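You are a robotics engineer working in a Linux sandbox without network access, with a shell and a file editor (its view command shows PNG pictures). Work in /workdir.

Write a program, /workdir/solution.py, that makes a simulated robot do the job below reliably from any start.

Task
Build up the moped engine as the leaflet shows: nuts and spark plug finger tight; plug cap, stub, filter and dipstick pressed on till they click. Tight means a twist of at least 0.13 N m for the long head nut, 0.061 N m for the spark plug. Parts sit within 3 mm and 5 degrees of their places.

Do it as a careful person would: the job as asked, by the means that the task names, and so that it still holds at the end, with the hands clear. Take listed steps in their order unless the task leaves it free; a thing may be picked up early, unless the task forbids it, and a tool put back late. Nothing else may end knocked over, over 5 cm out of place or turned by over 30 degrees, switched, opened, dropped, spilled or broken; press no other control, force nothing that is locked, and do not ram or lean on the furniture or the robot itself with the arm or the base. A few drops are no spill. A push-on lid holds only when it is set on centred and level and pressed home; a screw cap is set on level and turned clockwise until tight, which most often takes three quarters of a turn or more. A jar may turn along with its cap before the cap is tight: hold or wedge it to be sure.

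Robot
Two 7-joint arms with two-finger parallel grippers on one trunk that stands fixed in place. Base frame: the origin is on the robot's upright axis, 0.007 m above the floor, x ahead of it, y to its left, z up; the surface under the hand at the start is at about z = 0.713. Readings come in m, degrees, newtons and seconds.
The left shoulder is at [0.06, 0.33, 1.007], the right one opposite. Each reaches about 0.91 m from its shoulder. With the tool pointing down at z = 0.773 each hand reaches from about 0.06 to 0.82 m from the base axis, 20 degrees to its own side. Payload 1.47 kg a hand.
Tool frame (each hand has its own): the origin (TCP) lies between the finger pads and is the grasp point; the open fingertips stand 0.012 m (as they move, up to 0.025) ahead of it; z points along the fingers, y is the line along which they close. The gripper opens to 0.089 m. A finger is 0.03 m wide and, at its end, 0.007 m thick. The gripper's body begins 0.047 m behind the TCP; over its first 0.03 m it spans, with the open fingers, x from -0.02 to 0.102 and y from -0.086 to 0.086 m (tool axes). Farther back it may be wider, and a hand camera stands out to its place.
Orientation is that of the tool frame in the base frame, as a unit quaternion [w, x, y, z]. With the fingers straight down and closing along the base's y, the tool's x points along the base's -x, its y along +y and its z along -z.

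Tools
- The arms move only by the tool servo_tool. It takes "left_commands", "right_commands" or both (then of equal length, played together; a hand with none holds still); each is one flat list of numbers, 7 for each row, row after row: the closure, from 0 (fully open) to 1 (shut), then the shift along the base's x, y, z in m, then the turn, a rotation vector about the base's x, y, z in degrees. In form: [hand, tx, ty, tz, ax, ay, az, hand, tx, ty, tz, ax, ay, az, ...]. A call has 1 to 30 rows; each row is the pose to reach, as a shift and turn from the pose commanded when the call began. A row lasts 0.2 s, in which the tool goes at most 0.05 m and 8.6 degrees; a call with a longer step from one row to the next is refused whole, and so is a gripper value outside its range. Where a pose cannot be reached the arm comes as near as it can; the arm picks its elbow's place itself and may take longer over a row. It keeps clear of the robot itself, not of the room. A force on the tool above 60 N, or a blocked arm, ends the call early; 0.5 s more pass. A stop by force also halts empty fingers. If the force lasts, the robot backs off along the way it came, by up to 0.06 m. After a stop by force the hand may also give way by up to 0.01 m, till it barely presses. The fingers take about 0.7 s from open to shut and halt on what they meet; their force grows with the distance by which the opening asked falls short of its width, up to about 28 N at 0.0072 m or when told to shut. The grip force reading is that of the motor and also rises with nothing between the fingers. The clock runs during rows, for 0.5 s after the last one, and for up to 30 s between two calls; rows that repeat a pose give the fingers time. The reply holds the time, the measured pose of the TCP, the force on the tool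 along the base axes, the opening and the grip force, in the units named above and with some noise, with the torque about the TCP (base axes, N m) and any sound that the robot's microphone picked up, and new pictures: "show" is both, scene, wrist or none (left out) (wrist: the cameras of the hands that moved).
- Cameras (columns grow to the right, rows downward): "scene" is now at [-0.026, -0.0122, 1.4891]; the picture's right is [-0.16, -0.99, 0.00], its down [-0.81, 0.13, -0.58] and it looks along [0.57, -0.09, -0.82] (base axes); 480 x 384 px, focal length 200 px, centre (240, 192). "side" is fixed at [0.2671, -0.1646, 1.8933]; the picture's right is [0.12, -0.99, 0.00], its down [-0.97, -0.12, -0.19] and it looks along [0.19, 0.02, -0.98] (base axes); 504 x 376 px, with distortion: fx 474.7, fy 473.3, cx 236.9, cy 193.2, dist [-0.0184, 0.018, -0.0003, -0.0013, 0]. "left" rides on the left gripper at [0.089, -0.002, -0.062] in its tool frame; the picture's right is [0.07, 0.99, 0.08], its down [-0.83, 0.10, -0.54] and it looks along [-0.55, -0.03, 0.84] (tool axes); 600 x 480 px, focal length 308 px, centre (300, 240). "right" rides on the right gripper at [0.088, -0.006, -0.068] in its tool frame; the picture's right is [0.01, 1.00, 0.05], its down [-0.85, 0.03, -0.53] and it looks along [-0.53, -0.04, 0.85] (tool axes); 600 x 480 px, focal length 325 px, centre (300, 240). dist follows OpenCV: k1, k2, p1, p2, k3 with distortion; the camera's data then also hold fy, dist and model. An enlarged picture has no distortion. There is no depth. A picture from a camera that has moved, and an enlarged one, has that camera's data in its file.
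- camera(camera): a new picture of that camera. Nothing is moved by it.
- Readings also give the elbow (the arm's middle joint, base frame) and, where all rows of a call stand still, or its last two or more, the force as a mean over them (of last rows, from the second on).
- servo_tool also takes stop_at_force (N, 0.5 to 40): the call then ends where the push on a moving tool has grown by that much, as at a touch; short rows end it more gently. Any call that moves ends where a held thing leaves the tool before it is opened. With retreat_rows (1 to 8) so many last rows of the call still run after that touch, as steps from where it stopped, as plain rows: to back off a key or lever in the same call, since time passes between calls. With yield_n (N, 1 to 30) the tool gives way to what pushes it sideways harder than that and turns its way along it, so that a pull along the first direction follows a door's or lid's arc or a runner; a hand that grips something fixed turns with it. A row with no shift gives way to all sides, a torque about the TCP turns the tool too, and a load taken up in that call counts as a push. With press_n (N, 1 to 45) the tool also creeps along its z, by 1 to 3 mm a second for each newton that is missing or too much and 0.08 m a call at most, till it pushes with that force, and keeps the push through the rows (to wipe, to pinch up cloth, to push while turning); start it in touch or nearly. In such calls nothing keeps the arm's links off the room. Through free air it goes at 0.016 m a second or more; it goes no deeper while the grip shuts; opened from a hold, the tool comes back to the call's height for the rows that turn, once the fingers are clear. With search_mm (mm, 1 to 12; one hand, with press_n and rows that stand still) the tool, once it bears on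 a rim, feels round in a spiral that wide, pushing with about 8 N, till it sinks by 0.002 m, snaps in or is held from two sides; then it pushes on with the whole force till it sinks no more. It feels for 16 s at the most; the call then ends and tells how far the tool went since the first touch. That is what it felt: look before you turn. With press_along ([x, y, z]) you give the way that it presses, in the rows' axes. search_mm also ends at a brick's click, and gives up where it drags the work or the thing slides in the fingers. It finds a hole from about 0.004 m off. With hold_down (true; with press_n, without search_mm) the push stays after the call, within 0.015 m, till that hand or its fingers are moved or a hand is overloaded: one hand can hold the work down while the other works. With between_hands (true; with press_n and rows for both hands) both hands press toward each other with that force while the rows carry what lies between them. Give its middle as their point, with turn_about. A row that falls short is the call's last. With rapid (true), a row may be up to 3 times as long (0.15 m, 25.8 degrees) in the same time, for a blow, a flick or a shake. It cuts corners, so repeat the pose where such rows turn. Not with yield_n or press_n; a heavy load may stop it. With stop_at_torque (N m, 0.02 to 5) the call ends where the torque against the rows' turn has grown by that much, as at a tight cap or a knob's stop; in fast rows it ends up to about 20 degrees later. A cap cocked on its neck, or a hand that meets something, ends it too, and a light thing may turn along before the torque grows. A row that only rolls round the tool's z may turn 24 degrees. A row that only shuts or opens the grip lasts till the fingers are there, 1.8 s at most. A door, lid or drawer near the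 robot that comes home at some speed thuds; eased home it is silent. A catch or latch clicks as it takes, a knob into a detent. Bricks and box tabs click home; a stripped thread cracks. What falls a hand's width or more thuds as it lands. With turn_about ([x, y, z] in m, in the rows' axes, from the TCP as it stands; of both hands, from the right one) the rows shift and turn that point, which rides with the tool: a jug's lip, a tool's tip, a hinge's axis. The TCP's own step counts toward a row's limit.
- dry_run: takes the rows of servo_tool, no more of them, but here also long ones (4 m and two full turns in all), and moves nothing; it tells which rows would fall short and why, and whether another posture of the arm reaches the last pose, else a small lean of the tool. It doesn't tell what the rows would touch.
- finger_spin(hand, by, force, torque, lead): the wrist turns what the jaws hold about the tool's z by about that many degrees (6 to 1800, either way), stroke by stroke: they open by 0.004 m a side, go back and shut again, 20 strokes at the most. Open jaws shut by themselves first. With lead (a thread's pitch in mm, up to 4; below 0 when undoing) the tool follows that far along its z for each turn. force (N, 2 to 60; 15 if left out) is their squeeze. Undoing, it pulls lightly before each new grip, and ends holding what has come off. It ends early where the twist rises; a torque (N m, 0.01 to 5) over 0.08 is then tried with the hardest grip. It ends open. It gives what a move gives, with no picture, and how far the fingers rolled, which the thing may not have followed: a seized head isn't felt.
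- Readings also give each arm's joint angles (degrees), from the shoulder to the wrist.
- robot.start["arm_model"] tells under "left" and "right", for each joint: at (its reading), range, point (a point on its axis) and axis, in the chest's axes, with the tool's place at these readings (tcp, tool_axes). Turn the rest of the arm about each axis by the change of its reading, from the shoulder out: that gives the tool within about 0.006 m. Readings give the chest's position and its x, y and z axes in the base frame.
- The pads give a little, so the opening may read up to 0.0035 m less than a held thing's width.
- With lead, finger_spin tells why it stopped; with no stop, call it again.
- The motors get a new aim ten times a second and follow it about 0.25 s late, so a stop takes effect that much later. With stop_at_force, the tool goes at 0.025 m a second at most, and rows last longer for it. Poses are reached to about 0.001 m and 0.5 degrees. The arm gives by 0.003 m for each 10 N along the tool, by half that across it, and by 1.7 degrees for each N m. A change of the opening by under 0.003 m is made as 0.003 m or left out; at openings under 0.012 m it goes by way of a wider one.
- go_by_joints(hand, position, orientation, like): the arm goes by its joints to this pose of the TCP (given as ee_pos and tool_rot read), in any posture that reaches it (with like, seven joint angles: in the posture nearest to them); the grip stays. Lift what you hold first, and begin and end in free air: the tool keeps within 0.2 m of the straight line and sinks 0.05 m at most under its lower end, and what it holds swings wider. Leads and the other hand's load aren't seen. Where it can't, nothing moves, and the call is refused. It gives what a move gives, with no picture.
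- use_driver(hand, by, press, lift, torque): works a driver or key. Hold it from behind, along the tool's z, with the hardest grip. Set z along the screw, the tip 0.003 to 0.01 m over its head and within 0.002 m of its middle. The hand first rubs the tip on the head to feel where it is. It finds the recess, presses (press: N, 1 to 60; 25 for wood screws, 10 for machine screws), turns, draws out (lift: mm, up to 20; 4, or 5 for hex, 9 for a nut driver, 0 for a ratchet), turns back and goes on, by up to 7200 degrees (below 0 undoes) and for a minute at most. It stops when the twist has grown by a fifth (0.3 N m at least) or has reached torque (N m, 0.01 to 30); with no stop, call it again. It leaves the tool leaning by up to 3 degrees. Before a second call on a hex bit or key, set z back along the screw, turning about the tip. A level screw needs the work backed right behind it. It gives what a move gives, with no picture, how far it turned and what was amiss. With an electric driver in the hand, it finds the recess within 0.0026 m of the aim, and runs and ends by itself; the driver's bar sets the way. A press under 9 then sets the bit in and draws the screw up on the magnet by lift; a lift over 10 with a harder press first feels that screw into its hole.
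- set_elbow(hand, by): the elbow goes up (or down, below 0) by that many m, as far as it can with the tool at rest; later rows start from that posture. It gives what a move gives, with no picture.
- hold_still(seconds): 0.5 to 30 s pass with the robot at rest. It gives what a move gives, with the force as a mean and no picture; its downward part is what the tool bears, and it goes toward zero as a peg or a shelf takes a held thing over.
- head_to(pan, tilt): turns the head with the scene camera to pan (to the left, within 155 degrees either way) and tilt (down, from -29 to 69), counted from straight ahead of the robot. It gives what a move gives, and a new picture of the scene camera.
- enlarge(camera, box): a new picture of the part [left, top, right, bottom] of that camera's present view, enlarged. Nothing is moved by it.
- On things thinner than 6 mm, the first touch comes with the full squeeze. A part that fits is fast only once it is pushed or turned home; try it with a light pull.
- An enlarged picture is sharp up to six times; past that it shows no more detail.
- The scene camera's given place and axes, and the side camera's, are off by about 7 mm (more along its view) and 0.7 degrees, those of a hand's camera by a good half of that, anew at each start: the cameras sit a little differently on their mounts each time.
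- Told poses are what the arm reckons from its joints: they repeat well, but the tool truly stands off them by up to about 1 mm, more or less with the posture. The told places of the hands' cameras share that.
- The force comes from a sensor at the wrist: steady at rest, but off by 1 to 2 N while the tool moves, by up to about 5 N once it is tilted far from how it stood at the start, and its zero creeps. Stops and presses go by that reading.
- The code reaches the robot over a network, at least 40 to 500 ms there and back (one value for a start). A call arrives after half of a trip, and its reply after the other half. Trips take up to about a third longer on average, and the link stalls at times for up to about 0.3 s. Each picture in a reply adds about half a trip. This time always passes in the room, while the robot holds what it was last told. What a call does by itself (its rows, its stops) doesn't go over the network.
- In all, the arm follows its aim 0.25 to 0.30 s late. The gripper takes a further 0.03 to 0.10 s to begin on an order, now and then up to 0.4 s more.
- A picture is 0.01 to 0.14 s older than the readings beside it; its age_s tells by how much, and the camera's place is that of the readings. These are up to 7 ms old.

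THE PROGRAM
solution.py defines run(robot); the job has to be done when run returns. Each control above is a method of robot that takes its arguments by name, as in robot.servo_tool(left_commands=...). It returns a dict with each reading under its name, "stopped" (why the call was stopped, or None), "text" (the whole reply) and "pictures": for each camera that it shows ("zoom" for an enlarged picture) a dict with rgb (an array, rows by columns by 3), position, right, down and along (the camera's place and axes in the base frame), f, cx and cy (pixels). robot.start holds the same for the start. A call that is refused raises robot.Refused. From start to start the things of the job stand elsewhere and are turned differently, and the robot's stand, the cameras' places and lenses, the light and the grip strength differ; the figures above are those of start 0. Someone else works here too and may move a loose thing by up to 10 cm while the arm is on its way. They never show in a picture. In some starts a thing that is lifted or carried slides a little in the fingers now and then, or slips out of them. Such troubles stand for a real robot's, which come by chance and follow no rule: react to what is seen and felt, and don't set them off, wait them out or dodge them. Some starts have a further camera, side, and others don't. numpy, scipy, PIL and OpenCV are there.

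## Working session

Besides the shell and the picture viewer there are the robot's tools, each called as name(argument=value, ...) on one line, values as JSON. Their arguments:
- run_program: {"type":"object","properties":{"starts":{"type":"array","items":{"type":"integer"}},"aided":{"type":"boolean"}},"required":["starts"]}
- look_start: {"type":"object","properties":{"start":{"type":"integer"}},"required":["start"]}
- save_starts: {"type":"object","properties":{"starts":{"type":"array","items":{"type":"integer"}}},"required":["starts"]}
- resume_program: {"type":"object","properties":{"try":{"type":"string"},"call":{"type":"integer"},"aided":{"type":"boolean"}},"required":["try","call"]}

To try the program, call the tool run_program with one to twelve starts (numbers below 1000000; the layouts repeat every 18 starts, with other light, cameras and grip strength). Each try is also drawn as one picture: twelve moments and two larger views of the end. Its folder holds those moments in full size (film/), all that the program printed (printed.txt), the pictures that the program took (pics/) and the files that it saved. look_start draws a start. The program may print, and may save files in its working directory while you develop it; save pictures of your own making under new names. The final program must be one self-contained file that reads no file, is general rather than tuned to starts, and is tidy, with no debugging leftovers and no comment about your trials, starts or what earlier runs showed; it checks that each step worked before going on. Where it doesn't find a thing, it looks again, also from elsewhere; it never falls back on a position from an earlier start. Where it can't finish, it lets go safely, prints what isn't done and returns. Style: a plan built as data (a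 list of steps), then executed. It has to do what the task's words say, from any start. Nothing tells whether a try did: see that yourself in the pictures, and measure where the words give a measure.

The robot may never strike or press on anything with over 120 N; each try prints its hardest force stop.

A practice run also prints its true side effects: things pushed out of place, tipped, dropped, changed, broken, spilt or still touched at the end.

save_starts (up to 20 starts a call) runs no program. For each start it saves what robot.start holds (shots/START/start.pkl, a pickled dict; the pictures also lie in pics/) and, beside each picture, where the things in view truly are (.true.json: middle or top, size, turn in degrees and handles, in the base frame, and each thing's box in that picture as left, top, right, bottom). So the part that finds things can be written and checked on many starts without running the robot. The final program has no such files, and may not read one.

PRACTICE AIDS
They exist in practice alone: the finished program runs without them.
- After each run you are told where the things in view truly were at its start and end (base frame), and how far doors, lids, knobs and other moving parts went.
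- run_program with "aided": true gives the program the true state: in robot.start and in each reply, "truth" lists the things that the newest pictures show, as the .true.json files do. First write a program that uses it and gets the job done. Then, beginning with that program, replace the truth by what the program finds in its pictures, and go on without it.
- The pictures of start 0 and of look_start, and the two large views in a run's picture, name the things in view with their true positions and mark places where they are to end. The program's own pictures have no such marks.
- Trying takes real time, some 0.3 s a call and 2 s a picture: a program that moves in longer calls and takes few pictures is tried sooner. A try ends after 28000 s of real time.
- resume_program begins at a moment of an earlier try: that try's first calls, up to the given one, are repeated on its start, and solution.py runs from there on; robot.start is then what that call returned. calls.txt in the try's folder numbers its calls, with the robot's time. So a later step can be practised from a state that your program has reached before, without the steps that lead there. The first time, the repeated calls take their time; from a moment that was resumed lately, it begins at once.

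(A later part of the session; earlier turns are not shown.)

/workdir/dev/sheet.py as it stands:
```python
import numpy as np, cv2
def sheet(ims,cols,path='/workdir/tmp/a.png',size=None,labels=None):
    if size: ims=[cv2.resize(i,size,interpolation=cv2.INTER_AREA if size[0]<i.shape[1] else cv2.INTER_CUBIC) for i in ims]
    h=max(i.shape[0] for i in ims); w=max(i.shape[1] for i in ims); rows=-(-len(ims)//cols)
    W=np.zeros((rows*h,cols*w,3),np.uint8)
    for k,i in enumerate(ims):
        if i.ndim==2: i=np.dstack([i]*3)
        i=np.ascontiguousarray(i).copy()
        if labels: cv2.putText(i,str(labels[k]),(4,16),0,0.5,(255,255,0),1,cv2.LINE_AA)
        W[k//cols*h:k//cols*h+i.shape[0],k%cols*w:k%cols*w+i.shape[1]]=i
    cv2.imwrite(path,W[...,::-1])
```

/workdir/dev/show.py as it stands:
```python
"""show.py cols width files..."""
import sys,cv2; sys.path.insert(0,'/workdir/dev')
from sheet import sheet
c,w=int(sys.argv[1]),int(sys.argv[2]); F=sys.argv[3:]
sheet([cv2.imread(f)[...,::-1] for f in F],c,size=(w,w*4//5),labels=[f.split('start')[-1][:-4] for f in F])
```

resume_program(try="027_start41", call=127)

```text
start 41: the program ran to its end; ended at 336 s after 48 calls; force stops 0; side effects: the hand isn't clear of eng head gasket; picture: runs/028_start41/film.png
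truly, at the start (base frame, m): base gasket middle [0.325, 0.4, 0.734], turned -88.0 degrees; finned cylinder barrel middle [0.525, 0.297, 0.749], turned 117.0 degrees; copper head gasket middle [0.353, 0.303, 0.734], turned -76.0 degrees; cylinder head middle [0.55, 0.458, 0.733], turned -18.0 degrees; thick washer middle [0.381, -0.114, 0.734], turned 120.0 degrees; thick washer middle [0.379, -0.157, 0.734], turned -90.0 degrees; thick washer middle [0.378, -0.201, 0.734], turned -82.0 degrees; thick washer middle [0.377, -0.244, 0.734], turned 70.0 degrees; long head nut middle [0.329, 0.162, 0.724], turned -172.0 degrees; long head nut middle [0.318, -0.007, 0.724], turned -134.0 degrees; long head nut middle [0.43, -0.276, 0.724], turned 137.0 degrees; long head nut middle [0.313, -0.203, 0.724], turned 50.0 degrees; spark plug middle [0.365, 0.063, 0.725], turned -144.0 degrees; spark plug cap middle [0.464, -0.314, 0.727], turned -8.0 degrees; intake stub middle [0.559, -0.33, 0.731], turned -89.0 degrees; air filter middle [0.6, 0.04, 0.739], turned 58.0 degrees
truly, at the end (base frame, m): base gasket middle [0.395, 0.376, 0.718], turned -11.0 degrees; finned cylinder barrel middle [0.525, 0.297, 0.749], turned 117.0 degrees; copper head gasket middle [0.352, 0.302, 0.734], turned -76.0 degrees; cylinder head middle [0.55, 0.458, 0.733], turned -18.0 degrees; thick washer middle [0.381, -0.114, 0.734], turned 120.0 degrees; thick washer middle [0.379, -0.157, 0.734], turned -90.0 degrees; thick washer middle [0.378, -0.201, 0.734], turned -82.0 degrees; thick washer middle [0.377, -0.244, 0.734], turned 70.0 degrees; long head nut middle [0.329, 0.162, 0.724], turned -172.0 degrees; long head nut middle [0.318, -0.007, 0.724], turned -134.0 degrees;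 long head nut middle [0.43, -0.276, 0.724], turned 137.0 degrees; long head nut middle [0.313, -0.203, 0.724], turned 50.0 degrees; spark plug middle [0.365, 0.063, 0.725], turned -144.0 degrees; spark plug cap middle [0.464, -0.314, 0.727], turned -8.0 degrees; intake stub middle [0.559, -0.33, 0.731], turned -89.0 degrees; air filter middle [0.6, 0.04, 0.739], turned 58.0 degrees
```

```bash
cd /workdir && d=$(ls -d runs/028*); cat $d/log.txt | cut -c1-150; python3 dev/show.py 4 400 $d/n*lift.jpg
```

```text
  n0047_001_see 0.93 [0.5 0.1 0.1] 
  [49] row 5 (left hand): F
touch [ 0.3  0.5 -4.3] [-0.1  0.1  0. ] 67.7
pressed [ 0.4  0.5 -4.3] [-1.43  0.03  3.28] 67.7
press3 [0.4 0.7 0.5] [-0.12 -0.18  4.16] 45.7
lifted [-0.2 -0.2 18.5] [-0.1  0.1 -0.4] 50.1
  [55] row 15 (left hand): F
  n0058_004_see 0.94 [-1.1  1.1 -0.1] 
  [60] row 5 (left hand): F
touch [-1.1  1.1 -4.7] [0.  0.2 0.2] 67.7
pressed [-0.7  1.  -5. ] [-1.36 -0.1   6.64] 68.6
press8 [1.  1.7 0.1] [0.24 0.19 8.48] 47.7
  [64] row 3 (left hand): the held thing left the tool
lifted [-1.1  0.9 20.3] [ 0.1  0.1 -0.1] 50.3
  [68] row 15 (left hand): F
  n0071_007_see 0.95 [-0.2 -0.7 -0.1] 
  [73] row 5 (left hand): F
touch [-1.8  0.6 -4.4] [ 0.  -0.1  0.8] 68.6
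pressed [-0.7  1.4 -4.1] [-4.61  1.3  14.49] 65.2
press15 [ 2.3  0.9 -0.4] [-0.85 -0.89 15.17] 47.4
  [77] row 4 (left hand): the held thing left the tool
lifted [-0.9  0.4 20.2] [-0.1  0.1 -0.4] 50.3
  [81] row 15 (left hand): F
  n0084_010_see 0.93 [-0.2 -2.   0.1] 
  [86] row 5 (left hand): F
touch [-1.8 -0.7 -4.1] [-0.1  0.3  0.5] 68.3
touch [ 0.3 -0.8 -0.4] [-0.6  -0.4   7.31] 50.3
lifted [-3.5 -0.9 15.9] [-0.2  0.2 -0.5] 49.4
  [91] row 13 (left hand): F
```

```bash
cd /workdir && ls && wc -l src/*.py && cat dev/build.py && cat dev/harness.py && cat dev/m_first.py
```

```text
data
dev
pics
runs
shots
solution.py
src
start0
tmp
   67 src/10_geometry.py
  117 src/20_shapes.py
  169 src/30_views.py
   96 src/35_fitting.py
  104 src/40_parts.py
  246 src/50_bench.py
  137 src/60_body.py
  264 src/70_arm.py
   39 src/80_plan.py
  508 src/90_job.py
 1747 total
"""build.py main.py [state.pkl]"""
import sys,glob,zlib,base64,pickle
s=''.join(open(f).read() for f in sorted(glob.glob('/workdir/src/*.py')))
if len(sys.argv)>1:
    st=None
    if len(sys.argv)>2:
        raw=open(sys.argv[2],'rb').read(); st=base64.b64encode(zlib.compress(raw)).decode(); print('call',pickle.loads(raw)['n'])
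    s+=f'\nSTATE = {st!r}\n'+open('/workdir/dev/harness.py').read()+open(sys.argv[1]).read()
compile(s,'solution.py','exec'); open('/workdir/solution.py','w').write(s)
import pickle, base64, zlib, time, traceback, io
np.set_printoptions(suppress=True, linewidth=200, precision=4)
DEV = dict(n=0, t=0, k=0, t0=time.time())
import builtins
LOG = open('log.txt', 'w')
def print(*a, file=None, flush=True):
    builtins.print(*a, file=file or LOG, flush=True)
class Spy:
    def __init__(self, robot): self._r = robot; self.start = robot.start; self.Refused = robot.Refused; self.log = open('spy.txt', 'w')
    def __getattr__(self, name):
        f = getattr(self._r, name)
        def g(**kw):
            DEV['n'] += 1
            try: r = f(**kw)
            except self._r.Refused as ex:
                print(f"  [{DEV['n']}] {name} REFUSED {ex}", np.round(kw.get('like', 0)), [a.joints.round() for a in DEV['job'].arms]); DEV['n'] -= 1; raise
            DEV['t'] = r.get('time_s', DEV['t']); DEV['truth'] = r.get('truth') or DEV.get('truth')
            h = kw.get('hand') or ('left' if 'left_commands' in kw else 'right')
            short = {k: (np.round(v[-7:], 4).tolist(), len(v) // 7) if k.endswith('commands') else np.round(v, 3).tolist() if isinstance(v, list) else v for k, v in kw.items()}
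            std = ('text', 'pictures', 'truth', 'time_s', 'chest position', 'chest axes', 'head pan, tilt')
            extra = {k: v for k, v in r.items() if k not in std and not k.startswith(('left_', 'right_', 'stopped ')) and 'joints allow' not in k and k != 'stops so far' and v is not None}
            own = {k[len(h) + 1:]: v for k, v in r.items() if k.startswith(h + '_') and 'elbow' not in k}
            print(DEV['n'], DEV['t'], name, short, '->', own, extra, file=self.log, flush=True)
            if name not in ('camera', 'enlarge', 'head_to') and extra: print(f"  [{DEV['n']}]", ' | '.join(f"{'' if k == 'stopped' else k + ': '}{str(v).split('; the commanded')[0]}" for k, v in extra.items()).replace('the force on the tool changed by as much as was asked', 'F').replace('stopped in ', '').replace('it sank and bears again, or is held from two sides', 'SANK').replace(f'the {h} tool went since the first touch', 'went').replace('the twist at the wrist rose to the torque asked for', 'TIGHT'))
            if name == 'go_by_joints' and abs(np.array(kw['like']) - own['joint angles']).max() > 12: print('  POSTURE', short['like'], own['joint angles'])
            return r
        return g
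def note(tag, thing, fit, views, frame=np.eye(4), screens=None):
    DEV['k'] += 1; name = f"n{DEV['n']:04d}_{DEV['k']:03d}_{tag}"
    if fit is not None:
        d = (apply(fit.pose, thing.shape.middle) - thing.middle) @ frame[:3, :3] / MM
        print(f"  {name} {fit.score:.2f}", d.round(1), (turn_between(thing.pose, fit.pose) @ frame[:3, :3]).round(1) if tag == 'grip' else round(angle(fit.pose[:3, 2], Z), 1) if tag == 'after' else '')
    v = views[-1]; im = np.ascontiguousarray(v.rgb).copy()
    for T, col in ((thing.pose, (255, 0, 255)),) + (((fit.pose, (0, 255, 0)),) if fit is not None else ()):
        for u, w in outline(thing.shape, T, v, 2500 if thing.kind is None else 400, DEV['job'].bench.things(thing) if screens is None else screens)[1]: im[int(w), int(u)] = col
    cv2.imwrite(name + '.jpg', im[..., ::-1], [1, 92])
    pickle.dump(dict(tag=tag, kind=thing.kind and thing.kind.name, pose=thing.pose, fit=fit and tuple(fit), frame=frame, size=DEV['job'].bench.size,
                     things=[(t.kind and t.kind.name, t.pose) for t in DEV['job'].bench.things(thing)], engine=DEV['job'].bench.engine.pose, truth=DEV.get('truth'), mounted=[(t.kind.name, t.pose) for t in DEV['job'].bench.mounted],
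                     views=[dict(rgb=x.rgb, f=x.f, cx=x.centre[0], cy=x.centre[1], camera=x.camera, tool=x.screens[0].pose, gap=2 * abs(x.screens[0].shape.corners[:8, 1]).min()) for x in views]), open(name + '.pkl', 'wb'))
def save_state(job, tag):
    b = job.bench
    def th(t, drawing): return (t.shape.radius / Shape(**drawing).radius, t.pose)
    st = dict(sightings=b.sightings, size=b.size, table=b.table.pose, engine=b.engine.pose, surveyed=b.surveyed, leaflet=th(b.leaflet, LEAFLET), parts=[(p.kind.name, *th(p, p.kind.drawing)) for p in b.parts],
              mounted=[b.parts.index(p) for p in job.bench.mounted], arms=[(a.mount, a.fix, a.closure, a.eye, a.lens['f'], vars(a.chain)) for a in job.arms], n=DEV['n'])
    pickle.dump(st, open(f'state_{tag}.pkl', 'wb'))
def load_state(robot, st):
    K = {k.name: k for k in globals().values() if isinstance(k, Kind)}
    job = Job.__new__(Job); job.robot = robot; b = job.bench = Bench(); b.size = st['size']; b.surveyed = st.get('surveyed', st['engine'])
    b.table, b.walls = Thing(Shape(**TABLE, size=MM), st['table']), Thing(Shape(**WALLS, size=MM), st['table'])
    b.engine, b.leaflet = Thing(Shape(**ENGINE, size=b.size), st['engine']), Thing(Shape(**LEAFLET, size=st['leaflet'][0]), st['leaflet'][1])
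    b.parts = [Thing(Shape(**K[n].drawing, size=s), T, K[n]) for n, s, T in st['parts']]
    job.bench.mounted = [b.parts[k] for k in st['mounted']]; job.arms = []; DEV['n'] = st['n']; r = robot.hold_still(seconds=0.5)
    for name, (mount, fix, cl, eye, f, chain) in zip(('right', 'left'), st['arms']):
        a = Arm.__new__(Arm); a.robot, a.bench, a.name, a.side = robot, b, name, 1 if name == 'left' else -1
        a.chain = Chain.__new__(Chain); vars(a.chain).update(chain); a.clicks = 0; a.read(r); a.lens = dict(rgb=np.zeros((480, 600, 3), 'u1'), f=f, cx=300, cy=240)
        a.mounts, a.fix, a.eye, a.closure, a.held, a.grip = [mount] * 20, fix, eye, cl, None, None; a.aim = a.tool; a.clicks = 0; job.arms.append(a)
    job.arms[0].other, job.arms[1].other = job.arms[::-1]
    job.last, job.setbacks, job.rest = job.arms[0], 0, None; b.sightings = st.get('sightings', {})
    return job
def begin(robot):
    robot = Spy(robot)
    if STATE: job = DEV['job'] = load_state(robot, pickle.loads(zlib.decompress(base64.b64decode(STATE))))
    else:
        job = DEV['job'] = Job(robot); job.survey(); save_state(job, 0)
        print('survey', DEV['n'], DEV['t'], round(job.bench.size / MM, 3), job.bench.engine.pose[:3, 3], len(job.bench.parts))
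    return job
def steps(job, upto=99):
    for k in range(len(job.bench.mounted), min(upto, len(PLAN))):
        print(f"STEP {k} {PLAN[k].kind.name} call {DEV['n']} t {DEV['t']} real {time.time() - DEV['t0']:.0f}", flush=True)
        try: job.do(PLAN[k])
        except Trouble as ex:
            print('TROUBLE', ex, [f.name for f in traceback.extract_tb(ex.__traceback__)]); return False
        except Exception:
            print('CRASH', traceback.format_exc()); return False
        save_state(job, k + 1)
    for arm in (job.last, job.last.other): arm.park()
    print('DONE', DEV['n'], DEV['t'])
    return True
import fcntl, ctypes, os
cv2.setNumThreads(1)
def _gate(first, last):
    f0, f1 = getattr(Bench, first), getattr(Job, last)
    def a(*args):
        if not DEV.get('lock'): DEV['lock'] = open(f'/tmp/gate{os.getpid() // 7 % 3}', 'w'); fcntl.flock(DEV['lock'], fcntl.LOCK_EX)
        return f0(*args)
    def b(*args):
        try: return f1(*args)
        finally: View.blurred_edges.cache_clear(); ctypes.CDLL('libc.so.6').malloc_trim(0); DEV.get('lock') and DEV.pop('lock').close()
    setattr(Bench, first, a); setattr(Job, last, b)
_gate('find_engine', 'survey')
def run(robot):
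    job = begin(robot); steps(job)
```

```bash
cd /workdir && cat src/90_job.py
```

```text
# ---------------------------------------------------------------- doing the job

def hand_pose(yaw, lean):
    """Fingers down, then leaning with the camera on the upper side if the lean is positive."""
    return turn(Z, yaw) @ turn(Y, lean) @ DOWN


def grasp_pose(point, yaw, lean, width, depth):
    """The tool pose with the point amid the pads, whose lowest corner is then that far below it."""
    slope, side = np.tan(np.radians(abs(lean))) + 1e-9, np.copysign(1, lean)
    chord = -depth * slope, min(depth / slope, 2 * HALF_FINGER * np.hypot(1, slope) - depth * slope)
    corner = point - depth * Z - side * np.mean(chord) * hand_pose(yaw, 0)[:3, 0]
    return shift(corner) @ hand_pose(yaw, lean) @ shift(side * HALF_FINGER, 0, -fingertip(width))


def raised(T, by):
    return shift(by * Z) @ T


def awkwardness(grasp, part):
    """Grows as the hand leans, both where it takes the part and where it will hold it upright."""
    return (angle(grasp[:3, 2], -part.pose[:3, 2]) ** 2 + angle(grasp[:3, 2], -Z) ** 2 / 2) / 80 ** 2


def pick_way(grasp):
    return [grasp @ shift(-by * Z) for by in (0.06, 0.025, 0.003)] + [raised(grasp, 0.004)]


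class Job:
    def __init__(self, robot):
        self.robot, self.bench = robot, Bench()
        self.arms = right, left = [Arm(robot, self.bench, name) for name in ("right", "left")]
        right.other, left.other = left, right
        self.last, self.setbacks, self.rest = right, 0, None

    def easiest(self, costs):
        """The index of the least cost. After a setback it is a fairly low one, so that the next try differs."""
        costs = costs + min(0.15 * self.setbacks, 0.5) * CHANCE.random(np.shape(costs))
        if not np.isfinite(costs).any():
            raise Trouble("there is no room for a hand")
        return np.unravel_index(costs.argmin(), costs.shape)

    def go(self, ways, gap, but=(), extra=0):
        """Takes a hand, so far open, to the start of the easiest of the ways. Returns its arm and the way's number."""
        which, k = self.easiest([arm.costs(ways, gap, but) + extra for arm in self.arms])
        arm = self.last = self.arms[which]
        arm.other.park()
        arm.travel(*ways[k])
        arm.set_gap(gap)
        return arm, k

    # ---- finding the parts

    def overview(self):
        picture = self.robot.head_to(pan=0, tilt=52)["pictures"]["scene"]
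        return View(picture, told_pose(picture))

    def sweep(self, arm):
        """Views of the table from all round that arm's side."""
        views = []
        arm.other.park()
        arm.set_gap(FULL_GAP)
        for x, y, z, yaw, lean in SURVEY:
            options = [[shift(x, arm.side * (y - by), z) @ hand_pose(arm.side * yaw, lean)] for by in (0, 0.07, 0.14)]
            costs = arm.costs(options, FULL_GAP) + (0, 0.1, 0.2)
            if np.isfinite(costs.min()):
                arm.travel(*options[costs.argmin()])
                views.append(arm.look())
        arm.park()
        return views

    def survey(self):
        bench, views, spots = self.bench, [], []
        bench.find_table(self.overview())
        bench.unexplored = [Thing(Shape(bulk=[block(700, 1200, 0, 220)], size=MM), bench.table.pose)]
        for arm in self.arms:
            arm.park()
        overview = self.overview()
        bench.find_table(overview)
        for arm in self.arms:
            own = self.sweep(arm)
            arm.fix, seen = calibrate(own)
            for view in own:
                view.camera = view.camera @ arm.fix
            views += own
            spots += list(seen)
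        bench.find_engine(views, np.array(spots))
        bench.find_leaflet(overview, views)
        bench.find_table(overview, views)
        bench.find_kit(views)
        bench.unexplored = []

    def view_of(self, part):
        """Takes a hand to where its camera sees the part from close by."""
        poses = [shift(part.middle) @ hand_pose(yaw, lean) @ shift(-0.02, 0, -distance)
                 for distance in (0.13, 0.22) for lean in (20, 0, 40) for yaw in range(0, 360, 30)]
        points = apply(part.pose, part.shape.corners[::5])
        extra = np.repeat([0, 0.1, 0.1, 0.2, 0.3, 0.3], 12)
        for k, T in enumerate(poses):
            eye = apply(T, self.arms[0].eye)
            extra[k] += 3 * np.any([t.hides(points, eye, -MM) for t in self.bench.things(part)], 0).mean()
        arm = self.go([[T] for T in poses], 0.06, extra=extra)[0]
        return arm.look(part.middle + grid(*[part.shape.radius + 0.01] * 2))

    def inspect(self, part):
        """Looks at a part from close by and corrects its pose. Tells whether it is there."""
        bench, view = self.bench, self.view_of(part)
        rest = round(angle(part.pose[:3, 2], Z)), (part.bottom - bench.height) / MM
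        fit = bench.recognise(part.kind, part.middle, [view], [rest], 8 * MM, bench.things(part))
        note("locate", part, fit, [view])  #D
        if fit.score > 0.45:
            part.pose = fit.pose
        return fit.score > 0.45

    def look_round(self, arm):
        """Whole views from above where the hand is."""
        views, place = [], np.r_[arm.tool[:2, 3], self.bench.height]
        for lean in (35, 10, -5):
            options = [[shift(place) @ hand_pose(yaw, lean) @ shift(-0.3 * Z)] for yaw in range(0, 360, 30)]
            with suppress(Trouble):
                views.append(self.go(options, FULL_GAP)[0].look())
        return views

    def locate(self, kind):
        """A loose part of that kind, just seen from close by."""
        bench = self.bench
        for look in (None, lambda: self.look_round(self.last), lambda: sum(map(self.sweep, self.arms), [])):
            if look:
                fits = bench.find(kind, look(), 1)[:2]
                print("  leads", [(round(f.score, 2), f.pose[:3, 3].round(3)) for f in fits])  #D
                leads = [Thing(bench.shape(kind), fit.pose, kind) for fit in fits if fit.score > 0.2]
                bench.parts[:0] = leads
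            else:
                leads = [part for part in bench.all_of(kind) if part not in bench.mounted][:1]
            for k, part in enumerate(leads):
                if self.inspect(part):
                    bench.parts = [p for p in bench.parts if p not in leads[k + 1:]]
                    return part
                bench.parts.remove(part)
        raise Trouble(f"no {kind.name} is to be seen")

    # ---- taking and putting

    def seat(self, step):
        return self.bench.engine.pose @ shift(np.multiply(step.seat, self.bench.size))

    def height(self, part, step):
        """How far the part is above its seat, in mm of the nominal size."""
        return (part.pose - self.seat(step))[2, 3] / self.bench.size

    def seat_way(self, step, tool):
        """The way to a tool pose that holds the part in its seat; it begins where the camera sees past the part."""
        size = self.bench.size
        clear, loose = (step.mouth - step.seat[2]) * size, step.loose * size
        away = unit(np.maximum(tool[:3, :3] @ (-0.85, 0, -0.53), (-1, -1, 0)))
        way = [raised(tool, by) for by in (clear + 0.025, clear, (clear + loose) / 2, loose)]
        return [shift(0.075 * away) @ way[0], *way] if step.hold.width > 50 else way

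    def grasps(self, part, hold):
        """Families of tool poses that grip the part where it rests; those of one family hold it alike."""
        size, axis = self.bench.size, part.pose[:3, 2]
        if abs(axis[2]) < 0.7:
            families = [[heading(axis)], [heading(axis) + 180]]
        else:
            families = [heading(part.pose[:, 0]) + np.arange(0, 360, part.kind.period or 15)]
        floor = self.bench.height if part.kind.period == 180 else part.bottom
        for yaws, z, lean in itertools.product(families, hold.heights, (0, 10, 20, 30, 42, 54, -10, -20, -30)):
            if abs(lean) <= hold.lean:
                point = apply(part.pose, z * size * Z)
                depth = min(hold.depth * size, point[2] - floor - 0.5 * MM)
                yield [grasp_pose(point, yaw + hold.skew, lean, hold.width * size, depth) for yaw in yaws]

    def choose(self, part, hold, places, way, extra):
        """The easiest way to take the part to one of the places: its cost, the arm, the grasp and the place."""
        gap, families = hold.width * self.bench.size + OPENING, list(self.grasps(part, hold))
        options = [(np.finfo(float).max, None, None, None)]
        for arm in self.arms:
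            picks = arm.costs([pick_way(g) for family in families for g in family], gap, [part])
            for family, pick in zip(families, picks.reshape(len(families), -1)):
                if np.isfinite(pick.min()):
                    grasp = family[self.easiest(pick)[0]]
                    put = arm.costs([way(tool) for tool in places @ inv(part.pose) @ grasp], gap, [part])
                    options.append((extra(grasp) + pick.min() + put.min(), arm, grasp, places[put.argmin()]))
        return options[self.easiest([option[0] for option in options])[0]]

    def pick(self, arm, part, grasp, hold):
        bench, width = self.bench, hold.width * self.bench.size
        self.last = arm
        arm.other.park()
        arm.set_gap(width + OPENING)
        arm.travel(*pick_way(grasp))
        views, screens = [arm.look(part.middle + grid(*[part.shape.radius + 0.005] * 2))], bench.things(part)
        fit = search(part.shape, [part.pose], grid(4 * MM, 0.5 * MM), views, 0.5 * MM, screens, 200)[0]
        fit = refine(part.shape, fit.pose, views, (2, 2, 0.2, 0, 0, 5), 1.5 * MM, screens)
        note("hover", part, fit, views)  #D
        if fit.score < 0.38:
            raise Trouble(f"the {part.kind.name} has been moved")
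        grasp, part.pose = fit.pose @ inv(part.pose) @ grasp, fit.pose
        arm.move(grasp @ shift(-0.03 * Z))
        if not arm.feel(raised(grasp, 3 * MM)):
            reach = (fingertip(width + OPENING) - fingertip(width)) * grasp[2, 2]
            low = Thing(finger_shape(width), grasp).bottom - part.bottom
            if arm.feel(raised(grasp, -reach - 3 * MM if 0 < low < MM else 0), 3, 0.008):
                arm.move(raised(arm.tool, reach + 0.5 * MM))
            arm.set_gap(0)
            print("  gripped", round(arm.gap / bench.size, 1), ((arm.tool - grasp)[:3, 3] / MM).round(1))  #D
            if (3 * MM if hold.skew else width - 4 * MM) < arm.gap < width + 4 * MM:
                self.rest = part.pose
                arm.take(part)
                arm.grip[1, 3] -= apply(arm.grip, hold.heights[0] * bench.size * Z)[1]
                on_engine = part.bottom > bench.height + 0.05
                if not arm.feel(raised(arm.tool, 0.03 + on_engine * max(bench.engine.top - part.bottom, 0)), 20):
                    return
            arm.held = None
            arm.set_gap(width + OPENING)
        arm.move(grasp @ shift(-0.06 * Z))
        raise Trouble(f"the fingers did not get the {part.kind.name}")

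    def measure_grip(self, arm):
        """Sees how the part sits in the fingers, and tells whether it has slid."""
        part, axes = arm.held, arm.tool[:3, :3]
        view = arm.look(part.middle + grid(*[0.7 * part.shape.radius + 5 * MM] * 2, (X, Y, Z)))
        screens, pads = self.bench.things(part), apply(arm.tool, (fingertip(arm.gap) - 5 * MM) * Z)
        poses = [about(pads, turn(axes[:, 1], by)) @ part.pose for by in range(-21, 22, 3)]
        slid = search(part.shape, poses, grid(10 * MM, 0.8 * MM, axes.T[::2]), [view], 0.4 * MM, screens, 200)[0]
        kept, slid = (refine(part.shape, T, [view], (1, 0.3, 1, 1, 3, 1), 1.5 * MM, screens, axes)
                      for T in (part.pose, slid.pose))
        fit = slid if slid.score > kept.score + 0.04 else kept
        note("grip", part, fit, [view], arm.tool)  #D
        if fit.score < 0.35:
            return False
        moved = norm(apply(fit.pose - part.pose, part.shape.corners), axis=1).max()
        arm.grip, part.pose = inv(arm.tool) @ fit.pose, fit.pose
        return moved > 2.5 * MM

    def put_down(self, arm, places):
        """Sets the held part down at the easiest of the places."""
        part = arm.held
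        self.measure_grip(arm)
        ways = [pick_way(raised(place, by) @ inv(arm.grip)) for by in (2 * MM, 10 * MM) for place in places]
        k, = self.easiest(arm.costs(ways, arm.gap + OPENING, [part]) + np.repeat([0, 1], len(places)))
        place = places[k % len(places)]
        arm.travel(raised(ways[k][-1], 0.04), ways[k][-1])
        self.measure_grip(arm)
        arm.feel(raised(place, -5 * MM) @ inv(arm.grip), speed=0.015)
        arm.release()
        part.pose = place
        arm.move(raised(arm.tool, 0.05))

    def makeshift_holds(self, part, hold):
        """Holds at the part's middle, from all sides, that will do to get it out of a corner."""
        for skew in (0, 90, 30, -30, 60, -60):
            hold = hold._replace(heights=[part.shape.middle[2] / self.bench.size], lean=55, skew=skew)
            closing = next(self.grasps(part, hold))[0][:3, 1]
            width = np.ptp(apply(part.pose, part.shape.corners) @ closing)
            if width + OPENING < FULL_GAP:
                yield hold._replace(width=width / self.bench.size)

    def set_aside(self, part, step, seats):
        """Moves a part that lies awkwardly to a place from which it is easy to take it to its seat."""
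        gap, places = step.hold.width * self.bench.size + OPENING, self.bench.free_places(part, part.pose)
        grasps = [family[0] for family in self.grasps(part, step.hold)]
        handy = inv(part.pose) @ min(grasps, key=lambda grasp: awkwardness(grasp, part))
        onward = np.min([arm.costs([pick_way(T) for T in places @ handy], gap, [part])
                         + arm.costs([self.seat_way(step, T) for T in seats @ handy], gap, [part]).min()
                         for arm in self.arms], 0)
        places = places[np.argsort(onward)[:12]]
        for hold in (step.hold, *self.makeshift_holds(part, step.hold)):
            cost, arm, grasp, _ = self.choose(part, hold, places, pick_way, lambda g: angle(g[:3, 2], -Z) / 200)
            if arm:
                print("  aside", np.sort(onward)[0].round(2), hold.skew, round(cost, 2), arm.name, round(angle(grasp[:3, 2], -Z)))  #D
                self.pick(arm, part, grasp, hold)
                return self.put_down(arm, places)
        raise Trouble(f"there is no room to grip the {part.kind.name}")

    def insert(self, arm, step, turned):
        """Brings the held part over its seat, feels it onto what guides it, slides it down and lets go."""
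        bench, part = self.bench, arm.held
        clear = step.mouth - step.seat[2]

        def tool(height=0):
            return raised(self.seat(step) @ turned @ inv(arm.grip), height * bench.size)

        def report(tag):  #D
            print("  " + tag, ((part.pose - self.seat(step))[:3, 3] / bench.size).round(1))  #D
        def lower():
            heights = np.arange(step.loose, -4, -0.5)
            hand = np.r_[arm.hand(arm.gap), arm.hand(arm.gap + OPENING)]
            free = bench.crowding(carried(np.array([tool(h) for h in heights]), hand), [part]).max(1) < 0.85
            lowest = heights[max(np.cumprod(free).sum() - 1, 0)]
            arm.move(tool(clear + 20))
            touched = arm.feel(tool(clear + 3)) or arm.feel(tool(lowest), speed=0.012)
            report(f"low {lowest} felt")  #D
            if self.measure_grip(arm) and self.height(part, step) > clear - 15:
                return False
            if touched and clear - 4 < self.height(part, step) < clear + 3.5:
                arm.bear_down(8, 2, search_mm=3)
                report("searched")  #D
            elif touched and step.loose < self.height(part, step) < clear:
                arm.bear_down(step.hold.push, 10, yield_n=2)
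                report("pushed")  #D
            astray = norm((part.pose - self.seat(step))[:2, 3])
            return self.height(part, step) < clear - 3 and astray < 4 * MM

        arm.travel(*self.seat_way(step, tool()))
        for attempt in range(4):
            self.measure_grip(arm)
            bench.sight_engine(arm.look(apply(self.seat(step), grid(0.05, 0.05) + clear * bench.size * Z)), arm.name)
            with suppress(Slipped):
                if not lower():
                    arm.move(raised(arm.tool, (clear + 20 - self.height(part, step)) * bench.size))
                    arm.move(self.seat_way(step, tool())[0])
                    continue
            arm.release()
            arm.move(raised(arm.tool, (clear + 30 - self.height(part, step)) * bench.size))
            return
        raise Trouble(f"the {part.kind.name} does not go on")

    def bring(self, step):
        """Finds the part and leaves it on what guides it to its seat."""
        turns = np.array([turn(Z, by) for by in range(0, 360, 180 if step.kind.period == 180 else 15)])
        seats = self.seat(step) @ turns
        for tolerable in (1.3, 2, 3):
            part = self.locate(step.kind)
            cost, arm, grasp, seat = self.choose(part, step.hold, seats, lambda tool: self.seat_way(step, tool),
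                                                 lambda g: 1.5 * awkwardness(g, part))
            print("  plan", arm and (round(cost, 2), arm.name, round(angle(grasp[:3, 2], -Z)), round(angle(grasp[:3, 2], -part.pose[:3, 2]))))  #D
            if cost < tolerable:
                self.pick(arm, part, grasp, step.hold)
                self.insert(arm, step, inv(self.seat(step)) @ seat)
                return part
            self.set_aside(part, step, seats)
        raise Trouble(f"the {step.kind.name} cannot be taken to its seat")

    # ---- fastening

    def find_on_seat(self, arm, part, step):
        """Sees where on the way down to its seat the part is."""
        bench = self.bench
        view = arm.look(apply(self.seat(step), part.shape.middle + grid(0.05, 0.05) + step.loose / 3 * bench.size * Z))
        bench.sight_engine(view, arm.name)
        seat, screens = self.seat(step), bench.things(part)
        poses = [seat @ turn(Z, by) for by in (range(0, 60, 6) if part.kind.period == 60 else [0])]
        heights = np.arange(-4, step.mouth - step.seat[2], 0.5)[:, None, None] * bench.size * Z
        offsets = heights + grid(1.2 * MM, 0.4 * MM, [unit(np.cross(seat[:3, 3] - view.eye, Z))])
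        fit = search(part.shape, poses, offsets.reshape(-1, 3), [view], 0.6 * MM, screens, 200)[0]
        fit = refine(part.shape, fit.pose, [view], (0.1, 0.1, 2, 0.5, 0.5, 3), 1.5 * MM, screens)
        note("after", Thing(part.shape, seat, part.kind), fit, [view], screens=screens)  #D
        if fit.score < 0.27:
            raise Trouble(f"the {part.kind.name} is not on its seat")
        part.pose = fit.pose

    def come_over(self, part, step, height, gap):
        """Takes a hand upright over the part. Returns the arm, and the pose with its fingertips at that height."""
        def tool(yaw):
            tips = (self.height(part, step) + height) * self.bench.size + fingertip(gap)
            return shift(apply(self.seat(step), tips * Z)) @ hand_pose(yaw, 0)

        yaws = range(0, 360, 30)
        arm, k = self.go([[raised(tool(yaw), by) for by in (0.04, 0.004)] for yaw in yaws], gap, [part])
        self.find_on_seat(arm, part, step)
        return arm, tool(yaws[k])

    def slide(self, part, step):
        """Pushes a gasket down the studs with the edges of both fingers, which are level if there is room."""
        size, gaps = self.bench.size, np.tile(step.fasten.gaps, 4) * self.bench.size

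        def way(k):
            lean, past_middle = (90, 14 * MM) if k < 4 else (78, 2 * MM)
            down = (self.seat(step) @ shift(1.5 * size * Z) @ hand_pose(90 * k, lean)
                    @ shift(HALF_FINGER, 0, past_middle - fingertip(gaps[k])))
            return [raised(down, 0.055) @ shift(-0.06 * Z), *(raised(down, by) for by in (0.055, 0.025, 0.002))]

        arm, k = self.go([way(k) for k in range(8)], 0.066, [part], np.repeat([0, 1], 4))
        self.bench.sight_engine(arm.look(), arm.name)
        if not arm.feel(way(k)[1]):
            self.bench.sight_engine(arm.look(), arm.name)
            arm.set_gap(gaps[k])
            arm.feel(raised(way(k)[-1], -0.012), 20)
            arm.bear_down(15, 10, yield_n=2)
            print("  slid", ((arm.tool - way(k)[-1])[:3, 3] / MM + 2 * Z).round(1))  #D
            arm.feel(raised(arm.tool, 0.008), 20)
            arm.set_gap(0.066)
            arm.move(way(k)[1])
        arm.move(way(k)[0])

    def screw(self, part, step):
        arm, tool = self.come_over(part, step, step.fasten.height, step.hold.width * self.bench.size + OPENING)
        arm.move(raised(tool, 0.025))
        stopped = "in the way" if arm.feel(tool) else ""
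        for _ in range(4):
            stopped = stopped or arm.call("finger_spin", hand=arm.name, by=1800, lead=step.fasten.pitch,
                                          torque=step.fasten.torque)
        print("  spun", ((arm.tool - tool)[:3, 3] / MM).round(1))  #D
        arm.set_gap(step.hold.width * self.bench.size + OPENING)
        arm.move(raised(arm.tool, 0.045))
        if "torque asked for" not in stopped:
            raise Trouble(f"the {part.kind.name} is not tight")

    def press(self, part, step):
        """Presses a part home. If it makes no click, it is tried with a pull and then pressed once more."""
        if not self.clicks_home(part, step):
            fast = self.holds_fast(part, step)
            if not self.clicks_home(part, step) and not fast:
                raise Trouble(f"the {part.kind.name} has not clicked")

    def clicks_home(self, part, step):
        """Pushes on a part's top, harder and harder, and tells whether it was heard or felt to click."""
        arm, tool = self.come_over(part, step, step.fasten.height, 0)
        arm.move(raised(tool, 8 * MM))
        arm.clicks = 0
        arm.feel(raised(tool, -10 * MM), speed=0.008)
        before = arm.tool[2, 3]
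        print("  touched", ((arm.tool - tool)[:3, 3] / MM).round(1))  #D
        for force in (15, 30, 45):
            if not arm.clicks:
                arm.bear_down(force, 8, yield_n=2)
                print("  pressed", force, ((arm.tool - tool)[:3, 3] / MM).round(1), arm.force.round())  #D
        if not arm.clicks:
            arm.feel(raised(arm.aim, -5 * MM), 7, 0.002)
            print("  pressed more", ((arm.tool - tool)[:3, 3] / MM).round(1), arm.force.round())  #D
        arm.bear_down(3, 12, yield_n=2)
        clicked = arm.clicks or before - arm.tool[2, 3] > 0.8 * MM
        print("  sunk", round((before - arm.tool[2, 3]) / MM, 1))  #D
        arm.move(raised(tool, 0.04))
        return clicked

    def holds_fast(self, part, step):
        """Tries a part with a light pull."""
        gap = step.hold.width * self.bench.size + OPENING
        arm, tool = self.come_over(part, step, step.hold.heights[0] - step.hold.depth, gap)
        arm.feel(tool)
        arm.set_gap(0)
        fast = arm.feel(raised(tool, 5 * MM), 2, 0.004)
        print("  pulled", fast, ((arm.tool - tool)[:3, 3] / MM).round(1))  #D
        fast = fast and (arm.tool - tool)[2, 3] < 1.5 * MM
        arm.set_gap(gap)
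        arm.move(raised(tool, 0.05))
        return fast

    def finish(self, part, step):
        """Fastens the part and makes sure that it is home. What will not slide is left for the next part to push."""
        for tries_left in (2, 1, 0):
            left_to_next = type(step.fasten) is Slide and self.setbacks > 4
            try:
                if step.fasten and not left_to_next:
                    {Slide: self.slide, Screw: self.screw, Press: self.press}[type(step.fasten)](part, step)
                elif tries_left < 2:
                    self.view_of(part)
                self.find_on_seat(self.last, part, step)
                if abs(self.height(part, step)) > 2.7 and not left_to_next:
                    raise Trouble(f"the {part.kind.name} is not home")
                part.pose = shift(self.seat(step)[:3, 3]) @ turn(Z, heading(part.pose[:, 0]))
                return self.bench.mounted.append(part)
            except Trouble as trouble:
                if not tries_left:
                    raise
                self.setback(trouble)

    # ---- the steps

    def setback(self, trouble):
        """Counts a trouble, and takes an empty hand off what it may touch."""
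        print(f"Trying again: {trouble}.")
        self.setbacks += 1
        arm = self.last
        if not arm.held and self.bench.crowding(carried(arm.tool[None], arm.hand(arm.gap))).max() > 0:
            with suppress(Trouble):
                arm.set_gap(arm.gap + 4 * MM)
                arm.straight(raised(arm.tool, 0.06), 0.025)

    def let_go(self):
        """Sets down what a hand may hold: on the bare table if it gets there, else on what is below it."""
        for arm in self.arms:
            if arm.held:
                with suppress(Trouble):
                    self.put_down(arm, self.bench.free_places(arm.held, self.rest))
            if arm.held:
                with suppress(Trouble):
                    above = arm.tool
                    arm.feel(raised(above, self.bench.height - arm.held.bottom))
                    arm.release()
                    arm.move(above)

    def do(self, step):
        self.setbacks = 0
        while self.setbacks < 10:
            try:
                return self.finish(self.bring(step), step)
            except Trouble as trouble:
                self.setback(trouble)
                self.let_go()
        raise Trouble(f"the {step.kind.name} could not be fitted")


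def run(robot):
    job, steps = Job(robot), list(PLAN)
    try:
        job.survey()
        while steps:
            job.do(steps[0])
            steps.pop(0)
        print("The engine is built up.")
    except Trouble as trouble:
        print(f"Stopped: {trouble}. Not done: {', '.join(step.kind.name for step in steps)}.")
    for arm in (job.last, job.last.other):
        with suppress(Trouble):
            arm.park()
```

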